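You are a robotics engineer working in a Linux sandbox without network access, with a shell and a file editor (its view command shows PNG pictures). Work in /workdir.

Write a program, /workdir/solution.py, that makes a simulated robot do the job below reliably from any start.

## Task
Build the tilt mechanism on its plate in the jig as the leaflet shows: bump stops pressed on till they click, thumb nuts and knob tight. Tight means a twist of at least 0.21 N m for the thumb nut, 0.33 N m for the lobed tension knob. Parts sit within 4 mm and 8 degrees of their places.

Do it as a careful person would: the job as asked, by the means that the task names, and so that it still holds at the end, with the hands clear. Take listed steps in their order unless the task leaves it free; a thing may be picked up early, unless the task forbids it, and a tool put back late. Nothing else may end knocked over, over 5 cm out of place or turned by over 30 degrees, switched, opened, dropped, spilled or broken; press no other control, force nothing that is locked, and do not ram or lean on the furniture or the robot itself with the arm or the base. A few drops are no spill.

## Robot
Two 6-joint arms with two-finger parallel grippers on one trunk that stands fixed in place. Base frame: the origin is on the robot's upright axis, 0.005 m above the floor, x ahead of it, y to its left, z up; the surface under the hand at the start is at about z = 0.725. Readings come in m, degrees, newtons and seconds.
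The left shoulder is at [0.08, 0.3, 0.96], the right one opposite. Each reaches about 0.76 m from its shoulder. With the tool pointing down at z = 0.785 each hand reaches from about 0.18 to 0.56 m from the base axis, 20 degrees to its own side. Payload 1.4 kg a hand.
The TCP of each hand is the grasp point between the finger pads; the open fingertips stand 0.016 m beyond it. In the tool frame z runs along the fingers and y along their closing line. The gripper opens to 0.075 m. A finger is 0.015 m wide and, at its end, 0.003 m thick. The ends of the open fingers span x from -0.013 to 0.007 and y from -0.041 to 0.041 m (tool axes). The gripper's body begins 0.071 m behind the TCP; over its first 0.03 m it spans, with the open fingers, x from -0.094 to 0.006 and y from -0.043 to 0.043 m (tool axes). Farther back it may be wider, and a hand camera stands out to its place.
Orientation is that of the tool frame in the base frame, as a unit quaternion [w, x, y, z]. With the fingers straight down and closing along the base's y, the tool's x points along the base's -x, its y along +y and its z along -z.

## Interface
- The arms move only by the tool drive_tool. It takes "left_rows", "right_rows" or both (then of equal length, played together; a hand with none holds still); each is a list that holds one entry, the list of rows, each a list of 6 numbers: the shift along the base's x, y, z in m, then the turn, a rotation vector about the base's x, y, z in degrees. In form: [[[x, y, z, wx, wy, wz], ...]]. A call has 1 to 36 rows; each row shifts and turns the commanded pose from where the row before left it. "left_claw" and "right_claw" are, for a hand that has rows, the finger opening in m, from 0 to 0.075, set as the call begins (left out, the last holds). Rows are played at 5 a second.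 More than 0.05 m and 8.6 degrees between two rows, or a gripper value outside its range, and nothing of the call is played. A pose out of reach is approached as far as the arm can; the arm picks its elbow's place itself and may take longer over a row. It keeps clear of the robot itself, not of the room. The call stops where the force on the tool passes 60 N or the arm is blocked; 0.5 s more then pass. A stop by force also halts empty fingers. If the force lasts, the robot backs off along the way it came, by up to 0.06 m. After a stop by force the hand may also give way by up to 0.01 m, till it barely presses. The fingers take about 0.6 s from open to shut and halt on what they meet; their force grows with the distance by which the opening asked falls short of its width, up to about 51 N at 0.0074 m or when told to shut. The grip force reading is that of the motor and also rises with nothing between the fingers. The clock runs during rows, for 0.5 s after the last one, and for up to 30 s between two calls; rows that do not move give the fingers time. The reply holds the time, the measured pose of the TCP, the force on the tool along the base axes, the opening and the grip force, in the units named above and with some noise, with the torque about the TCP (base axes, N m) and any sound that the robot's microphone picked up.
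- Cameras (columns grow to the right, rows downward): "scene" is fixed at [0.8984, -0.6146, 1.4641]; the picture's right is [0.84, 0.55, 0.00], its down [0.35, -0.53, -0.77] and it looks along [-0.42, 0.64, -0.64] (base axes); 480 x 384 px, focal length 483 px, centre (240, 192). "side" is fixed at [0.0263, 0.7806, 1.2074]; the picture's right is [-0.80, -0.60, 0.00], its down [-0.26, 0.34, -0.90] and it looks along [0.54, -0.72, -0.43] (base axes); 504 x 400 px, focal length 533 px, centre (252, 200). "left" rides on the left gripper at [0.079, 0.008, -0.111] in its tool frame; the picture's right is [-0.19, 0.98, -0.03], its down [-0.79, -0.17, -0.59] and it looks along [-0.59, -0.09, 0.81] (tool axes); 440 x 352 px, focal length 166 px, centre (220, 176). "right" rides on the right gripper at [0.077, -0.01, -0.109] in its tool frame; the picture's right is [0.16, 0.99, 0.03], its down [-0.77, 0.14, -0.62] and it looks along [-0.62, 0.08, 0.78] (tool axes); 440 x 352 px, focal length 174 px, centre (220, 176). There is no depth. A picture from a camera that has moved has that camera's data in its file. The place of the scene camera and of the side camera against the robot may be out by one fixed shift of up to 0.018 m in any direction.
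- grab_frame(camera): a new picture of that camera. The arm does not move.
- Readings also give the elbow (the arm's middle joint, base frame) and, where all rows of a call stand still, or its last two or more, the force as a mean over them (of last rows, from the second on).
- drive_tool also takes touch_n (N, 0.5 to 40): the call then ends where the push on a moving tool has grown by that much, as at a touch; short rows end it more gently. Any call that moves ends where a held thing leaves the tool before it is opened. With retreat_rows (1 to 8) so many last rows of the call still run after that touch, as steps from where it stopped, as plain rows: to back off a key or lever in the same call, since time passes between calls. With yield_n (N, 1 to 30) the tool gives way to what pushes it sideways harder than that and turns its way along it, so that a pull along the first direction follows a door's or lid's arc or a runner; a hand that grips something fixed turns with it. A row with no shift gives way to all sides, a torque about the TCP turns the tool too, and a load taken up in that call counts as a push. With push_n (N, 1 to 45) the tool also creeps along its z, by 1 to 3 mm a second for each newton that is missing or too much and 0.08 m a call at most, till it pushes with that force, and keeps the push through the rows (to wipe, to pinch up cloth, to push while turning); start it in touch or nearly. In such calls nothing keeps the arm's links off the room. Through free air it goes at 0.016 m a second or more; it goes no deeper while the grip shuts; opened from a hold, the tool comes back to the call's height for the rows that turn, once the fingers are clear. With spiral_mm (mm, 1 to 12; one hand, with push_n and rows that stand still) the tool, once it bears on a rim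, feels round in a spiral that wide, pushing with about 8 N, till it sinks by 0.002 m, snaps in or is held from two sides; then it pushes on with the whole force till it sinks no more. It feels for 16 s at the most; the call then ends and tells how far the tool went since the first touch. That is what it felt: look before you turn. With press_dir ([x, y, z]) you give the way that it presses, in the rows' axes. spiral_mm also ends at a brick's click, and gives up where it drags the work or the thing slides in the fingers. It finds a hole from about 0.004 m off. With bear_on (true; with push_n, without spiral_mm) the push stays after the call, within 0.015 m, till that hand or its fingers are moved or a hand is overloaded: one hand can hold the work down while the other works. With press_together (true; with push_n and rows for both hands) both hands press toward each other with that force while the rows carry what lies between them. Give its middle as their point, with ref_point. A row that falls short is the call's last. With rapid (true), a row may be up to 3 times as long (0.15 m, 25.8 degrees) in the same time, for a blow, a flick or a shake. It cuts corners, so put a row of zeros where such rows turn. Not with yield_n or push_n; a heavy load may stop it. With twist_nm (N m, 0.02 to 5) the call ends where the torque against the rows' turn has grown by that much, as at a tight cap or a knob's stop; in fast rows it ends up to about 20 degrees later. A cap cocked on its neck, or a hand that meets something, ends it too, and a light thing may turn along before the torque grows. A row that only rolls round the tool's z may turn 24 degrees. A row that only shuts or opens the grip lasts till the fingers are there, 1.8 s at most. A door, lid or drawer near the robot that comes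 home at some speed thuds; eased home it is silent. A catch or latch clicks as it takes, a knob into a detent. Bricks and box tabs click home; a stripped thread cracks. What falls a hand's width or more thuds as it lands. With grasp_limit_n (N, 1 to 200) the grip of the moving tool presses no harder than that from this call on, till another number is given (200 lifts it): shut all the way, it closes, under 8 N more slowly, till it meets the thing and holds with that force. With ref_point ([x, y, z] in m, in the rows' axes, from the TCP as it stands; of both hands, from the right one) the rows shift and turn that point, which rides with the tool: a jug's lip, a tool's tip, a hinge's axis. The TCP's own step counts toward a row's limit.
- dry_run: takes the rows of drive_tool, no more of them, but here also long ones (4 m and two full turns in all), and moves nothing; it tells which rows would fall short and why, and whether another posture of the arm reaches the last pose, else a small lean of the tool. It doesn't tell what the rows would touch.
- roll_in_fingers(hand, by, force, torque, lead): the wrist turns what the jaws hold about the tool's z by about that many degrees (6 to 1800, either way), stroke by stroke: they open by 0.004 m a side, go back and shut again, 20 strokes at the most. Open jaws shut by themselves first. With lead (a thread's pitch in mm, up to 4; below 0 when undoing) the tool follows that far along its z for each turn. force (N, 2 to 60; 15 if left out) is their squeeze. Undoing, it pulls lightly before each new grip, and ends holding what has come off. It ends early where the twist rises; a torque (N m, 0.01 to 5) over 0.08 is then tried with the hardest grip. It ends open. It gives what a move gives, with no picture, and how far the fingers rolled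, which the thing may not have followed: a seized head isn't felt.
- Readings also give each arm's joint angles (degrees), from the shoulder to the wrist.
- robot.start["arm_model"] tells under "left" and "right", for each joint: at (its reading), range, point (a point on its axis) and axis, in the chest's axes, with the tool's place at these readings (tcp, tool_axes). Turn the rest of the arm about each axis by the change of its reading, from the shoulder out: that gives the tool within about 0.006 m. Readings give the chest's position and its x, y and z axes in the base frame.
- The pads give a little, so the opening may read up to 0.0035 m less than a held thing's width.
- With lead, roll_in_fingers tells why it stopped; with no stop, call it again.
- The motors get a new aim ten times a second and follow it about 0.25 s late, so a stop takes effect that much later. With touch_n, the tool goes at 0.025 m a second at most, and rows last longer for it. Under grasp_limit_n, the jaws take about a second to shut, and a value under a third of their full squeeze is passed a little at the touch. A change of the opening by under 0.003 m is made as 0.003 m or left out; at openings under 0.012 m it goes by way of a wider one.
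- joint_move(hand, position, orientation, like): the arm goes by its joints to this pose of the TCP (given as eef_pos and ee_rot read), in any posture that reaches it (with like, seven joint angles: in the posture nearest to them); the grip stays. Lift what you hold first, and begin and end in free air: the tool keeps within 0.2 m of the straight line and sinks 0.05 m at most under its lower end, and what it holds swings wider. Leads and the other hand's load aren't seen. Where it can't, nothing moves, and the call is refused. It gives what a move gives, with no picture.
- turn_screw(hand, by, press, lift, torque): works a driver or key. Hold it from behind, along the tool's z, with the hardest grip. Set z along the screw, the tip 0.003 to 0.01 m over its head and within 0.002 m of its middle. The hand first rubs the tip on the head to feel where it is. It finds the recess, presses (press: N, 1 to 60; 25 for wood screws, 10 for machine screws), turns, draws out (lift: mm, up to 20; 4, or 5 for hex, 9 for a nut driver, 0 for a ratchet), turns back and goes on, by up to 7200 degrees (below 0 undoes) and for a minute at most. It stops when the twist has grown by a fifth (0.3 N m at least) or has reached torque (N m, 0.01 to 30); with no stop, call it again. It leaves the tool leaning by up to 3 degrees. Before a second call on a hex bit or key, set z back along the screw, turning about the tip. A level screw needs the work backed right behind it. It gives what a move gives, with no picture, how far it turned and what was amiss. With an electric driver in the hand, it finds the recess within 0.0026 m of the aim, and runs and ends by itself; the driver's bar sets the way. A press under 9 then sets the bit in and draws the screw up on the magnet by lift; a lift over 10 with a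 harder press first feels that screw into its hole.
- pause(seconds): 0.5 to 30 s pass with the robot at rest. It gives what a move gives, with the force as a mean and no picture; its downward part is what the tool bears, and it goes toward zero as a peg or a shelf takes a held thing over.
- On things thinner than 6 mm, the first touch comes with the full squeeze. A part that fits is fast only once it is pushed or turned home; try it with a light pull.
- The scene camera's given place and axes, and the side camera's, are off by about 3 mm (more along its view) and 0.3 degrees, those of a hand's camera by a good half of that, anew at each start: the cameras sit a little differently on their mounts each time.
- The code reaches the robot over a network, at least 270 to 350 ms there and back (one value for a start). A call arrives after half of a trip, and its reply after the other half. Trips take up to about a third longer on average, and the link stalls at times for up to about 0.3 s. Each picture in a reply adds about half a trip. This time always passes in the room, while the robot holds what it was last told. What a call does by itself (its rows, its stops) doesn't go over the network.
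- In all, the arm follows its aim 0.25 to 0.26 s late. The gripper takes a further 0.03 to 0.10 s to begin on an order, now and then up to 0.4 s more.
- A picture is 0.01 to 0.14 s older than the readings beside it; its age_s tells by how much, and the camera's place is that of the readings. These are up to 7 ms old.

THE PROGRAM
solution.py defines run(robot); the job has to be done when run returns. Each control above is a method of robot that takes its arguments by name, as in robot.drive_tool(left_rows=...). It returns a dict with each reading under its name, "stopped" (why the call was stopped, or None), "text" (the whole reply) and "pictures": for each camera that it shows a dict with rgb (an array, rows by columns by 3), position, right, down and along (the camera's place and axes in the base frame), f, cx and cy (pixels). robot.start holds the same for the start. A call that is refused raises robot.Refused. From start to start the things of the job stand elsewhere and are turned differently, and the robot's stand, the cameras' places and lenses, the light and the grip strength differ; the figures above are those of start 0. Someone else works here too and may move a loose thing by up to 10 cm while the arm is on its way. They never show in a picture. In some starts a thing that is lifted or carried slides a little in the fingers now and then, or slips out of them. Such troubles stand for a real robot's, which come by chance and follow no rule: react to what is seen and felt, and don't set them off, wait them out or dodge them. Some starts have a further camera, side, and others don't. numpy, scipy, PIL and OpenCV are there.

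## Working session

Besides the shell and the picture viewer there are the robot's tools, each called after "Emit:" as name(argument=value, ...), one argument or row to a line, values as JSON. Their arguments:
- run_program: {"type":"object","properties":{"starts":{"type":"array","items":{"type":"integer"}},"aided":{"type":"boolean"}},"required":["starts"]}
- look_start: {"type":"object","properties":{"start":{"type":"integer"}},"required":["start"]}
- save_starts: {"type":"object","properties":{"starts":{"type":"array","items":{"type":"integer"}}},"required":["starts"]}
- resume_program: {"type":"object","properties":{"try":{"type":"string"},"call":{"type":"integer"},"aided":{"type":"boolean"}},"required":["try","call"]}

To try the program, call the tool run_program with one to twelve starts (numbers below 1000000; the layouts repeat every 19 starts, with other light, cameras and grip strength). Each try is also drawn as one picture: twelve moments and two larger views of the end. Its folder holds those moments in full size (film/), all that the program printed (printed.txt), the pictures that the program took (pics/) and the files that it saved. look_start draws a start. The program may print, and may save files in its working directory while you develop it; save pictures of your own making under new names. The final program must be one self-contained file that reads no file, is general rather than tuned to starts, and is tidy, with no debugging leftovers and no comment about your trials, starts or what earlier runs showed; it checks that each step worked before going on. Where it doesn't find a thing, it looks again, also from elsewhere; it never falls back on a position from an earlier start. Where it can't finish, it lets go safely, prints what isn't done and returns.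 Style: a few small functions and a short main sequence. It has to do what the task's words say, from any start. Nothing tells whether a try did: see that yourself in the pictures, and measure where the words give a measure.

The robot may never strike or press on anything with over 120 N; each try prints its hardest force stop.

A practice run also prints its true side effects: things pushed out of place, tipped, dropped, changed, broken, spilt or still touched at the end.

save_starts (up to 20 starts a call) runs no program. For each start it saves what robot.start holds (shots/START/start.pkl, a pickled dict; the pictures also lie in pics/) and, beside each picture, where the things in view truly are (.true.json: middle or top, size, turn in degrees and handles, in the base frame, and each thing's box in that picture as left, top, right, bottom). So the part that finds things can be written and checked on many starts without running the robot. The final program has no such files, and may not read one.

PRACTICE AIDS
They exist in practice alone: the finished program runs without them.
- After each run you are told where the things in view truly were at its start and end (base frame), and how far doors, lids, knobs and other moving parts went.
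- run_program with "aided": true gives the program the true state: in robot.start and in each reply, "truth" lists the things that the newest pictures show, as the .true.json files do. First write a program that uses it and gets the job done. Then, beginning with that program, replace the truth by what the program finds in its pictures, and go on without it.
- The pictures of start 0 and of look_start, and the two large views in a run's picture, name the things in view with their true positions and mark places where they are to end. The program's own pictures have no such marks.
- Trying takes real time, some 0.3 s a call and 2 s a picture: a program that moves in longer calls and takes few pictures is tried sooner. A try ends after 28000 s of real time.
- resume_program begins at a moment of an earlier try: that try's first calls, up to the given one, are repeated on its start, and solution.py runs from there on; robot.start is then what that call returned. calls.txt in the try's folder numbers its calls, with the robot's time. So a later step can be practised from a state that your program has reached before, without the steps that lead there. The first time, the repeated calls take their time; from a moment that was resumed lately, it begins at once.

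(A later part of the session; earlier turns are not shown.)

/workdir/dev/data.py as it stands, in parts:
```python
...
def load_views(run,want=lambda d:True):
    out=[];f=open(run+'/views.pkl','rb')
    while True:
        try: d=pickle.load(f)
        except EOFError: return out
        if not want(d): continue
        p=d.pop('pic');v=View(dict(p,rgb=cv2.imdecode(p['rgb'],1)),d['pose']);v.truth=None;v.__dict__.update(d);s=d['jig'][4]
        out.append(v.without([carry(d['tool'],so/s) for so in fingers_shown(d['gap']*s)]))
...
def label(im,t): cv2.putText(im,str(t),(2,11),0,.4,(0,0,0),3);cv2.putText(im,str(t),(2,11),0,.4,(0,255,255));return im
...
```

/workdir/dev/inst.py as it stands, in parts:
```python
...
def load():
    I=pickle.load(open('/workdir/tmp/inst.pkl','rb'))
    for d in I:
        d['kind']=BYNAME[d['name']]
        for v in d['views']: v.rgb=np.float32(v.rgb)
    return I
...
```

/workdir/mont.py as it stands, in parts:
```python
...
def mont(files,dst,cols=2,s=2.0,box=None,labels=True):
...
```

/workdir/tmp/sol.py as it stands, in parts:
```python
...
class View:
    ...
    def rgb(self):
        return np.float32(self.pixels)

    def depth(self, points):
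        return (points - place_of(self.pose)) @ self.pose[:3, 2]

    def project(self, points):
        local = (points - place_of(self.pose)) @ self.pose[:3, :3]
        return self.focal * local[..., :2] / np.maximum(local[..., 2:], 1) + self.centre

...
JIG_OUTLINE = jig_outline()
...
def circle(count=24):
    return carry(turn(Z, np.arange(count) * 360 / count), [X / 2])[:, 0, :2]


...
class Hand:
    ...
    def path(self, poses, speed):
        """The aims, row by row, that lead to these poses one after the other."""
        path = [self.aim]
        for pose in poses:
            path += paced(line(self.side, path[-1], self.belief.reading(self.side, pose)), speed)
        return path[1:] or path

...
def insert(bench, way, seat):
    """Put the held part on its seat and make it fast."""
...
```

```bash
cd /workdir && cat > tmp/r7.py <<'E'
import sys;sys.path.insert(0,'/workdir/dev')
from data import *
V=[v for v in pickle.load(open('tmp/rp.pkl','rb')) if v.n<22];ims=[]
for v in V[:6]:
    im=cv2.resize(np.uint8(v.rgb[...,::-1]),None,fx=1.7,fy=1.7,interpolation=cv2.INTER_CUBIC)
    P=JIG_OUTLINE[0];P=P[v.depth(P)>30]
    for q in v.project(P): cv2.circle(im,tuple(((q+.5)*1.7).clip(-99,9999).astype(int)),1,(255,0,255),-1)
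    ims.append(label(im[::-1,::-1].copy(),v.n))
mont(ims,'tmp/a.png',2,1)
for v in load_views('runs/026_start105',lambda d:d['n']<30): print(v.n,v.agree,v.miss.round(1),v.jig.round(2))
E
python3 tmp/r7.py | sed -E 's/ +/ /g'
```

```text
3 96 [-5.4 6.1 13.9 1.7 -0.8 -3.3] [558.84 25.34 735.89 5.45 0.94]
5 81 [ 3.4 -4. -9.4 -1.4 0.3 -0.1] [563.43 25.43 739.95 7.18 0.95]
7 67 [-5. 3.3 0.3 0.5 0.4 0.8] [559.79 24.85 739.52 6.57 0.95]
9 61 [0.3 2.1 0.5 0.2 0.1 0.3] [557.87 25.87 740.48 6.41 0.95]
11 49 [ 0.9 -3.2 -1.2 0.1 0. -0. ] [559.13 27.61 739.77 6.5 0.95]
13 100 [ 16.6 -4.3 -14. -0.1 1. 0. ] [544.15 29.34 735.46 6.76 0.94]
15 211 [ -5. -12. -1.1 0.7 -0.9 0.4] [544.97 35.88 737.04 5.78 0.94]
17 94 [-2.7 7. -2.8 0.3 -0.1 -0.3] [545.73 29.16 737.98 4.7 0.93]
19 108 [ 1. 1.6 -0.7 -0.4 -0.2 -0.1] [548.45 28.57 741.88 4.94 0.94]
21 118 [-0.9 -4.3 0.5 -0.1 -0.1 0.2] [548.53 30.66 741.77 4.98 0.93]
23 89 [-7.3 -5.9 0.7 -0.2 -0.3 0.4] [554.57 34.91 741.67 4.49 0.93]
25 76 [-0.6 4.3 0. -0.2 -0.2 -0.9] [557.64 35.71 741.76 5.18 0.93]
27 103 [ 1.3 2.3 -0.1 0. 0. -0.4] [557.4 32.37 742.13 5.07 0.93]
```

```bash
cd /workdir && wc -l src/*.py && ls runs | tail -20
```

```text
  173 src/a_geometry.py
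  106 src/b_belief.py
  172 src/c_view.py
   97 src/d_shape.py
  193 src/e_parts.py
  199 src/f_hand.py
  246 src/g_plan.py
  196 src/h_find.py
  150 src/i_bench.py
  176 src/j_work.py
  171 src/k_fit.py
  109 src/l_job.py
 1988 total
023_start51
023_start52
023_start55
023_start64
023_start73
024_start100
024_start101
024_start102
024_start103
024_start104
024_start105
024_start106
024_start107
024_start108
024_start109
026_start105
026_start20
026_start22
026_start25
026_start30
```

View /workdir/tmp/a.png

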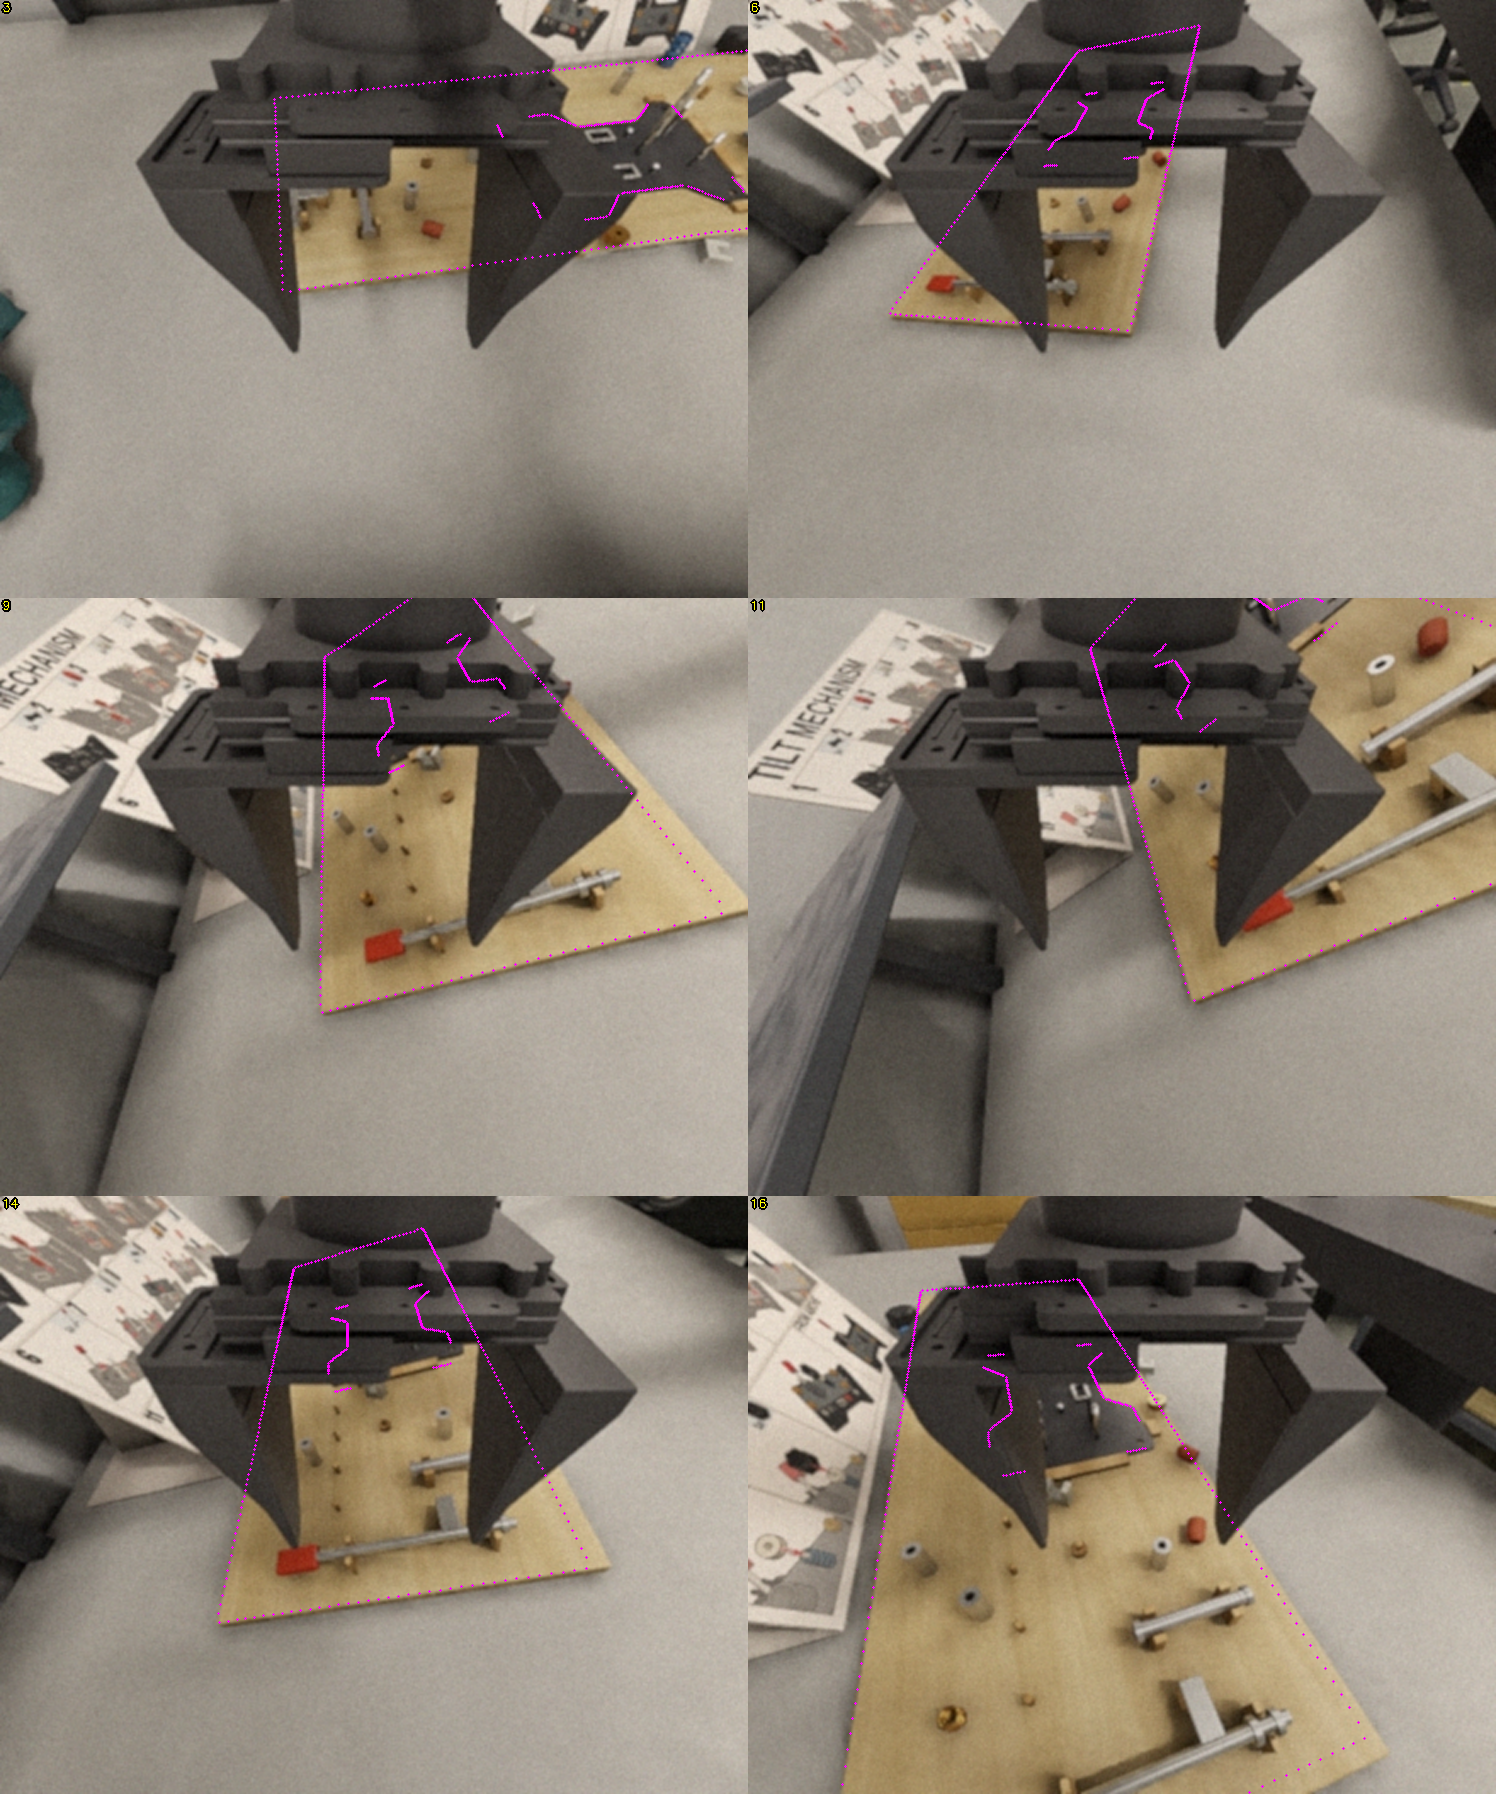

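```bash
cd /workdir && cat src/b_belief.py src/c_view.py
```

```text
from a_geometry import *
# ---------------------------------------------------------------- what the robot believes

class Belief:
    """Kalman filter over the jig's pose and size and over the errors of both arms' readings.

    The work is described in the jig's frame: origin under the plate's middle on the board's top,
    lengths as designed. The state is the jig's x, y, z, heading and size, then ARM_DOUBT for each arm.
    """
    ARM_DOUBT = np.array([
        [3, 3, 3, 0.3, 0.9, 0.3],  # the shoulder's pose
        [1.5, 1.5, 1.5, 2.5, 2.5, 2.5],  # joint offsets
        [0, 0.1, 0.06, 0.4, 0.4, 0],  # sag for each N m
        [0, 2.5, 2.5, 1, 0, 1],  # link lengths
        [1.5, 1.5, 2.2, 0.17, 0.17, 0.17],  # the camera's seat
        [0.12, 0.1, 0.1, 0.08, 0.1, 0.1]])  # play
    ARM = {"left": 5, "right": 41}

    def __init__(self):
        self.mean = np.r_[520, 0, 740, 0, 0.95, np.zeros(72)]
        self.cover = np.diag(np.r_[13, 13, 10, 1.5, 0.03, self.ARM_DOUBT.ravel(), self.ARM_DOUBT.ravel()] ** 2)

    @property
    def size(self):
        return self.mean[4]

    def to_base(self, pose):
        return shift(self.mean[:3]) @ turn(Z, self.mean[3]) @ scaled(pose, self.size)

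    def to_jig(self, pose):
        return scaled(turn(Z, -self.mean[3]) @ shift(-self.mean[:3]) @ pose, 1 / self.size)

    def errors(self, side):
        return self.mean[self.ARM[side]:][:36].reshape(6, 6)

    def tool(self, side, reading):
        """Where in the jig's frame a tool is that reads this pose."""
        base, offset, sag, stretch, _, play = self.errors(side)
        angles = joint_angles(side, reading)
        bent = link_poses(side, angles + offset + sag * gravity_torques(side, angles) + play, nudge(base), stretch)
        return self.to_jig(bent[-1] @ inv(link_poses(side, angles)[-1]) @ reading)

    def reading(self, side, pose):
        """What the tool reads when it is at this pose in the jig's frame."""
        reading = wanted = self.to_base(pose)
        for _ in range(4):
            reading = reading @ inv(self.to_base(self.tool(side, reading))) @ wanted
        return reading

    def seat(self, side, mount):
        """The camera's pose on its tool."""
        return scaled(mount @ nudge(self.errors(side)[4]), 1 / self.size)

    def expect(self, side, reading, mount):
        """The camera's pose in the jig's frame, and how it changes with the state."""
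        pose, slope = self.tool(side, reading) @ self.seat(side, mount), np.zeros((6, len(self.mean)))
        for i in np.r_[0:5, self.ARM[side] + np.flatnonzero(self.ARM_DOUBT)]:
            self.mean[i] += 1e-4
            slope[:, i] = step_between(pose, self.tool(side, reading) @ self.seat(side, mount)) / 1e-4
            self.mean[i] -= 1e-4
        return pose, slope

    def gain(self, slope, weight):
        return self.cover @ slope.T @ inv(np.eye(len(slope)) + weight @ slope @ self.cover @ slope.T) @ weight

    def narrow(self, gain, slope):
        self.cover = self.cover - gain @ slope @ self.cover
        self.cover = (self.cover + self.cover.T) / 2

    def learn(self, side, reading, mount, seen, weight):
        """Take in a camera pose found in a picture; weight is the picture's information on it."""
        prior = self.mean.copy()
        for _ in range(4):
            pose, slope = self.expect(side, reading, mount)
            miss, gain = step_between(pose, seen), self.gain(slope, weight)
            self.mean = prior + gain @ (miss + slope @ (self.mean - prior))
            if norm(miss) < 4:
                break
        self.narrow(gain, slope)

    def learn_seat(self, side, mount, miss, weight):
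        """Take in how far from their place the fingers show in the hand's own picture."""
        slope = np.zeros((3, len(self.mean)))
        slope[:, self.ARM[side] + 24:][:, :3] = -mount[:3, :3]
        gain = self.gain(slope, weight)
        self.mean = self.mean + gain @ miss
        self.narrow(gain, slope)

    def moved(self, side, change):
        """The play of each joint is forgotten as far as the arm has moved."""
        play = np.arange(30, 36) + self.ARM[side]
        keep = np.ones(len(self.mean))
        keep[play] = np.exp(-0.1 - (np.abs(change) + np.abs(change).mean()) / 10)
        self.mean = self.mean * keep
        self.cover = self.cover * np.outer(keep, keep)
        self.cover[play, play] += (1 - keep[play] ** 2) * self.ARM_DOUBT[5] ** 2

    def move_jig(self, pose, doubt):
        """The jig has gone to about this pose, as seen from where it was."""
        pose = self.to_base(pose)
        self.mean[:4] = np.r_[place_of(pose), turn_of(pose)[2]]
        self.doubt_jig(doubt)

    def doubt_jig(self, amount):
        """The jig lies loose on the table and may have slid by about this much."""
        self.cover[[0, 1, 3], [0, 1, 3]] += (amount * np.array([1, 1, 0.25])) ** 2
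from b_belief import *
# ---------------------------------------------------------------- pictures and the jig in them

PLATE_TOP, TABLE = 4, -12
BOARD = np.array([(180., -400), (180, 400), (-120, 400), (-120, -400)])
PLATE = np.array([(85., -120), (85, -92), (56, -60), (56, 20), (85, 46.3), (85, 120)])
PLATE = np.r_[PLATE, PLATE[::-1] * [-1, 1]]
PLATE_EDGES = {1: (.08, .92), 2: (.04, .96), 3: (.08, .92), 4: (.04, .36), 5: (.06, .18), 11: (.06, .18)}


def camera_pose(picture):
    pose = shift(1000 * np.array(picture["position"]))
    axes = np.array([picture["right"], picture["down"], picture["along"]]).T
    pose[:3, :3] = Rotation.from_matrix(axes).as_matrix()
    return pose


class View:
    """A picture with its camera's pose in the jig's frame; free marks what the hand doesn't hide."""

    def __init__(self, picture, pose):
        self.pixels = np.array(picture["rgb"], np.uint8)
        self.focal, self.centre = picture["f"], np.array([picture["cx"], picture["cy"]]) - 0.5
        self.pose = pose
        self.free = np.pad(np.ones(np.subtract(self.pixels.shape[:2], 4), np.uint8), 2)

    @property
    def rgb(self):
        return np.float32(self.pixels)

    def depth(self, points):
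        return (points - place_of(self.pose)) @ self.pose[:3, 2]

    def project(self, points):
        local = (points - place_of(self.pose)) @ self.pose[:3, :3]
        return self.focal * local[..., :2] / np.maximum(local[..., 2:], 1) + self.centre

    def without(self, solids):
        """The same view, but blind where these solids are."""
        view = copy(self)
        view.free = self.free.copy()
        for corners in (solid.reshape(-1, 3) for solid in solids if self.depth(solid).max() > 10):
            hull = cv2.convexHull(self.project(corners).clip(-4000, 4000).round().astype(np.int32))
            cv2.fillConvexPoly(view.free, hull, 0)
            cv2.polylines(view.free, [hull], True, 0, 3)
        return view

    def shows(self, pixels):
        return sample(self.free, pixels, cv2.INTER_NEAREST) > 0

    def across(self, points, outward, along):
        """The unit normals in the picture of edges that run through these points."""
        pixels = self.project(points)
        normals = unit(self.project(points + along) - pixels)[..., ::-1] * [1, -1]
        return normals * np.sign(np.sum((self.project(points + outward) - pixels) * normals, -1))[..., None]

    def slopes(self, points, normals):
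        """How many pixels each edge moves along its normal for a mm that its point moves."""
        local = (points - place_of(self.pose)) @ self.pose[:3, :3]
        back = -np.sum(normals * local[:, :2], 1) / local[:, 2]
        return (np.c_[normals, back] * self.focal / local[:, 2:]) @ self.pose[:3, :3].T


def sample(image, pixels, method=cv2.INTER_LINEAR):
    """The image's values at an array of pixel places."""
    flat = np.asarray(pixels, np.float32).reshape(-1, 2).clip(-4000, 4000)
    grid = np.resize(flat, (len(flat) // 256 + 1, 256, 2))
    values = cv2.remap(image, grid, None, method, borderMode=cv2.BORDER_REPLICATE)
    return values.reshape((-1,) + image.shape[2:])[:len(flat)].reshape(pixels.shape[:-1] + image.shape[2:])


def woodness(rgb):
    red, blue = rgb[..., 0], rgb[..., 2]
    return np.clip(5 * (red - blue) / (red + blue + 40), 0, 1)


def edge_profiles(image, pixels, normals, reach):
    """Offsets along the normals, and the height of the image's step at each of them."""
    pitch, blur = (0.5, 0.8) if reach < 6 else (1.0, 2.5)
    offsets = np.arange(-reach - 3 * blur, reach + 3 * blur + 0.01, pitch)
    line = pixels[:, None] + normals[:, None] * offsets[:, None]
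    aside = (normals[:, ::-1] * [1, -1])[:, None]
    values = sum(sample(image, line + k * aside, cv2.INTER_CUBIC) for k in (-1, 0, 1)) / 3
    return offsets, gaussian_filter1d(values, blur / pitch, axis=1, order=1) * 2.5 * blur / pitch


def strongest(offsets, steps, reach):
    """The offset and height of each profile's best step; the height is 0 where it has no peak."""
    best = np.where(np.abs(offsets) <= reach, steps * (1 - 0.3 * (offsets / reach) ** 2), -np.inf).argmax(1)
    before, peak, after = (steps[np.arange(len(best)), best + k] for k in (-1, 0, 1))
    between = np.clip(0.5 * (before - after) / np.minimum(before - 2 * peak + after, -1e-9), -1, 1)
    return offsets[best] + between * (offsets[1] - offsets[0]), peak * (peak >= np.maximum(before, after))


def jig_outline():
    """Points on the plate's and the board's outline: place, direction, and the height of the edge's foot."""
    pieces = [(BOARD[i], BOARD[(i + 1) % 4], (.01, .99), 0, -10.6, 8) for i in range(4)]
    for i, span in PLATE_EDGES.items():
        a, b = PLATE[i], PLATE[(i + 1) % 12]
        pieces += [(a, b, span, PLATE_TOP, 0, 3), (b * [-1, 1], a * [-1, 1], 1 - np.array(span), PLATE_TOP, 0, 3)]
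    rows = [[*(a + t * (b - a)), top, *unit(b - a), 0, foot] for a, b, span, top, foot, gap in pieces
            for t in np.linspace(*span, int(norm(b - a) * abs(span[1] - span[0]) / gap) + 1)]
    return np.split(np.array(rows), [3, 6], axis=1)


JIG_OUTLINE = jig_outline()


def jig_edges(view, reach):
    """The outline's points that show as edges: the points, the pixels found and their normals."""
    points, along, foot = JIG_OUTLINE
    outward, on_plate = np.cross(along, Z), points[:, 2] > 0
    facing = np.sum((place_of(view.pose) - points) * outward, 1) > 0
    points = np.where(facing[:, None], np.c_[points[:, :2], foot], points)
    pixels, normals = view.project(points), view.across(points, outward, along)
    keep = view.shows(pixels) & (view.depth(points) > 30)
    points, pixels, normals, on_plate = points[keep], pixels[keep], normals[keep], on_plate[keep]
    if len(points) < 10:
        return points, pixels, normals
    red, _, blue = cv2.split(view.rgb)
    layers = np.dstack([red / 100, (blue - red) / 50]) if reach < 6 else woodness(view.rgb)[..., None] * np.float32([1, -1])
    offsets, steps = edge_profiles(layers, pixels, normals, reach)
    offsets, heights = strongest(offsets, np.where(on_plate[:, None], steps[..., 0], steps[..., 1]), reach)
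    good = heights > 0.25
    return points[good], (pixels + normals * (offsets + 0.18)[:, None])[good], normals[good]


def track_jig(view, cover):
    """Move the view's pose till the jig's outline lies on its edges.

    Returns the picture's information on that pose and how many points agree.
    """
    expected, weight, agree = view.pose, np.zeros((6, 6)), 0
    doubt = np.sqrt(np.trace(cover[:3, :3]) + 9 * np.trace(cover[3:, 3:]))
    for reach in [r for r in (40, 30, 20, 12, 8) if r < 4 * doubt] + [5, 3, 2.5]:
        points, found, normals = jig_edges(view, reach)
        if len(points) < 10:
            return np.zeros((6, 6)), 0
        spread = max(reach / 6, 0.4)
        for _ in range(4):
            miss = np.sum((view.project(points) - found) * normals, 1)
            slopes = view.slopes(points, normals)
            slopes = np.c_[-slopes, np.radians(np.cross(slopes, points - place_of(view.pose)))]
            trust = 0.5 / (spread ** 2 + miss ** 2)
            weight = slopes.T @ (slopes * trust[:, None])
            pull = slopes.T @ (trust * miss) + inv(cover) @ step_between(expected, view.pose)
            view.pose = stepped(view.pose, -np.linalg.solve(weight + inv(cover), pull))
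        agree = np.sum(np.abs(miss) < 0.7)
    return weight, agree


def plan_points(xs, ys, height):
    """A level grid of points: rows run along x, columns along y."""
    return np.stack(np.broadcast_arrays(xs[:, None], ys[None, :], float(height)), -1)


def search_jig(view, reach):
    """Where the jig's pattern of wood fits best, as a pose in the frame that the view now has."""
    xs, ys = np.arange(-200 - reach, 261 + reach, 4.), np.arange(-480 - reach, 481 + reach, 4.)
    points = plan_points(xs, ys, 0)
    pixels = view.project(points)
    wood = (sample(woodness(view.rgb), pixels) - 0.4) * (view.shows(pixels) & (view.depth(points) > 30))
    fits = []
    for heading in np.arange(-24, 25, 2.):
        pattern = np.full((116, 241), -0.5, np.float32)
        for outline, value in ((BOARD, 1), (PLATE, -3)):
            corners = (outline @ turn(Z, heading)[:2, :2].T + [200, 480]) / 4
            cv2.fillPoly(pattern, [corners[:, ::-1].round().astype(np.int32)], value)
        _, score, _, (column, row) = cv2.minMaxLoc(cv2.matchTemplate(np.float32(wood), pattern, cv2.TM_CCORR))
        fits.append((score, 4 * row - reach, 4 * column - reach, heading))
    _, x, y, heading = max(fits)
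    return shift([x, y, 0]) @ turn(Z, heading)
```

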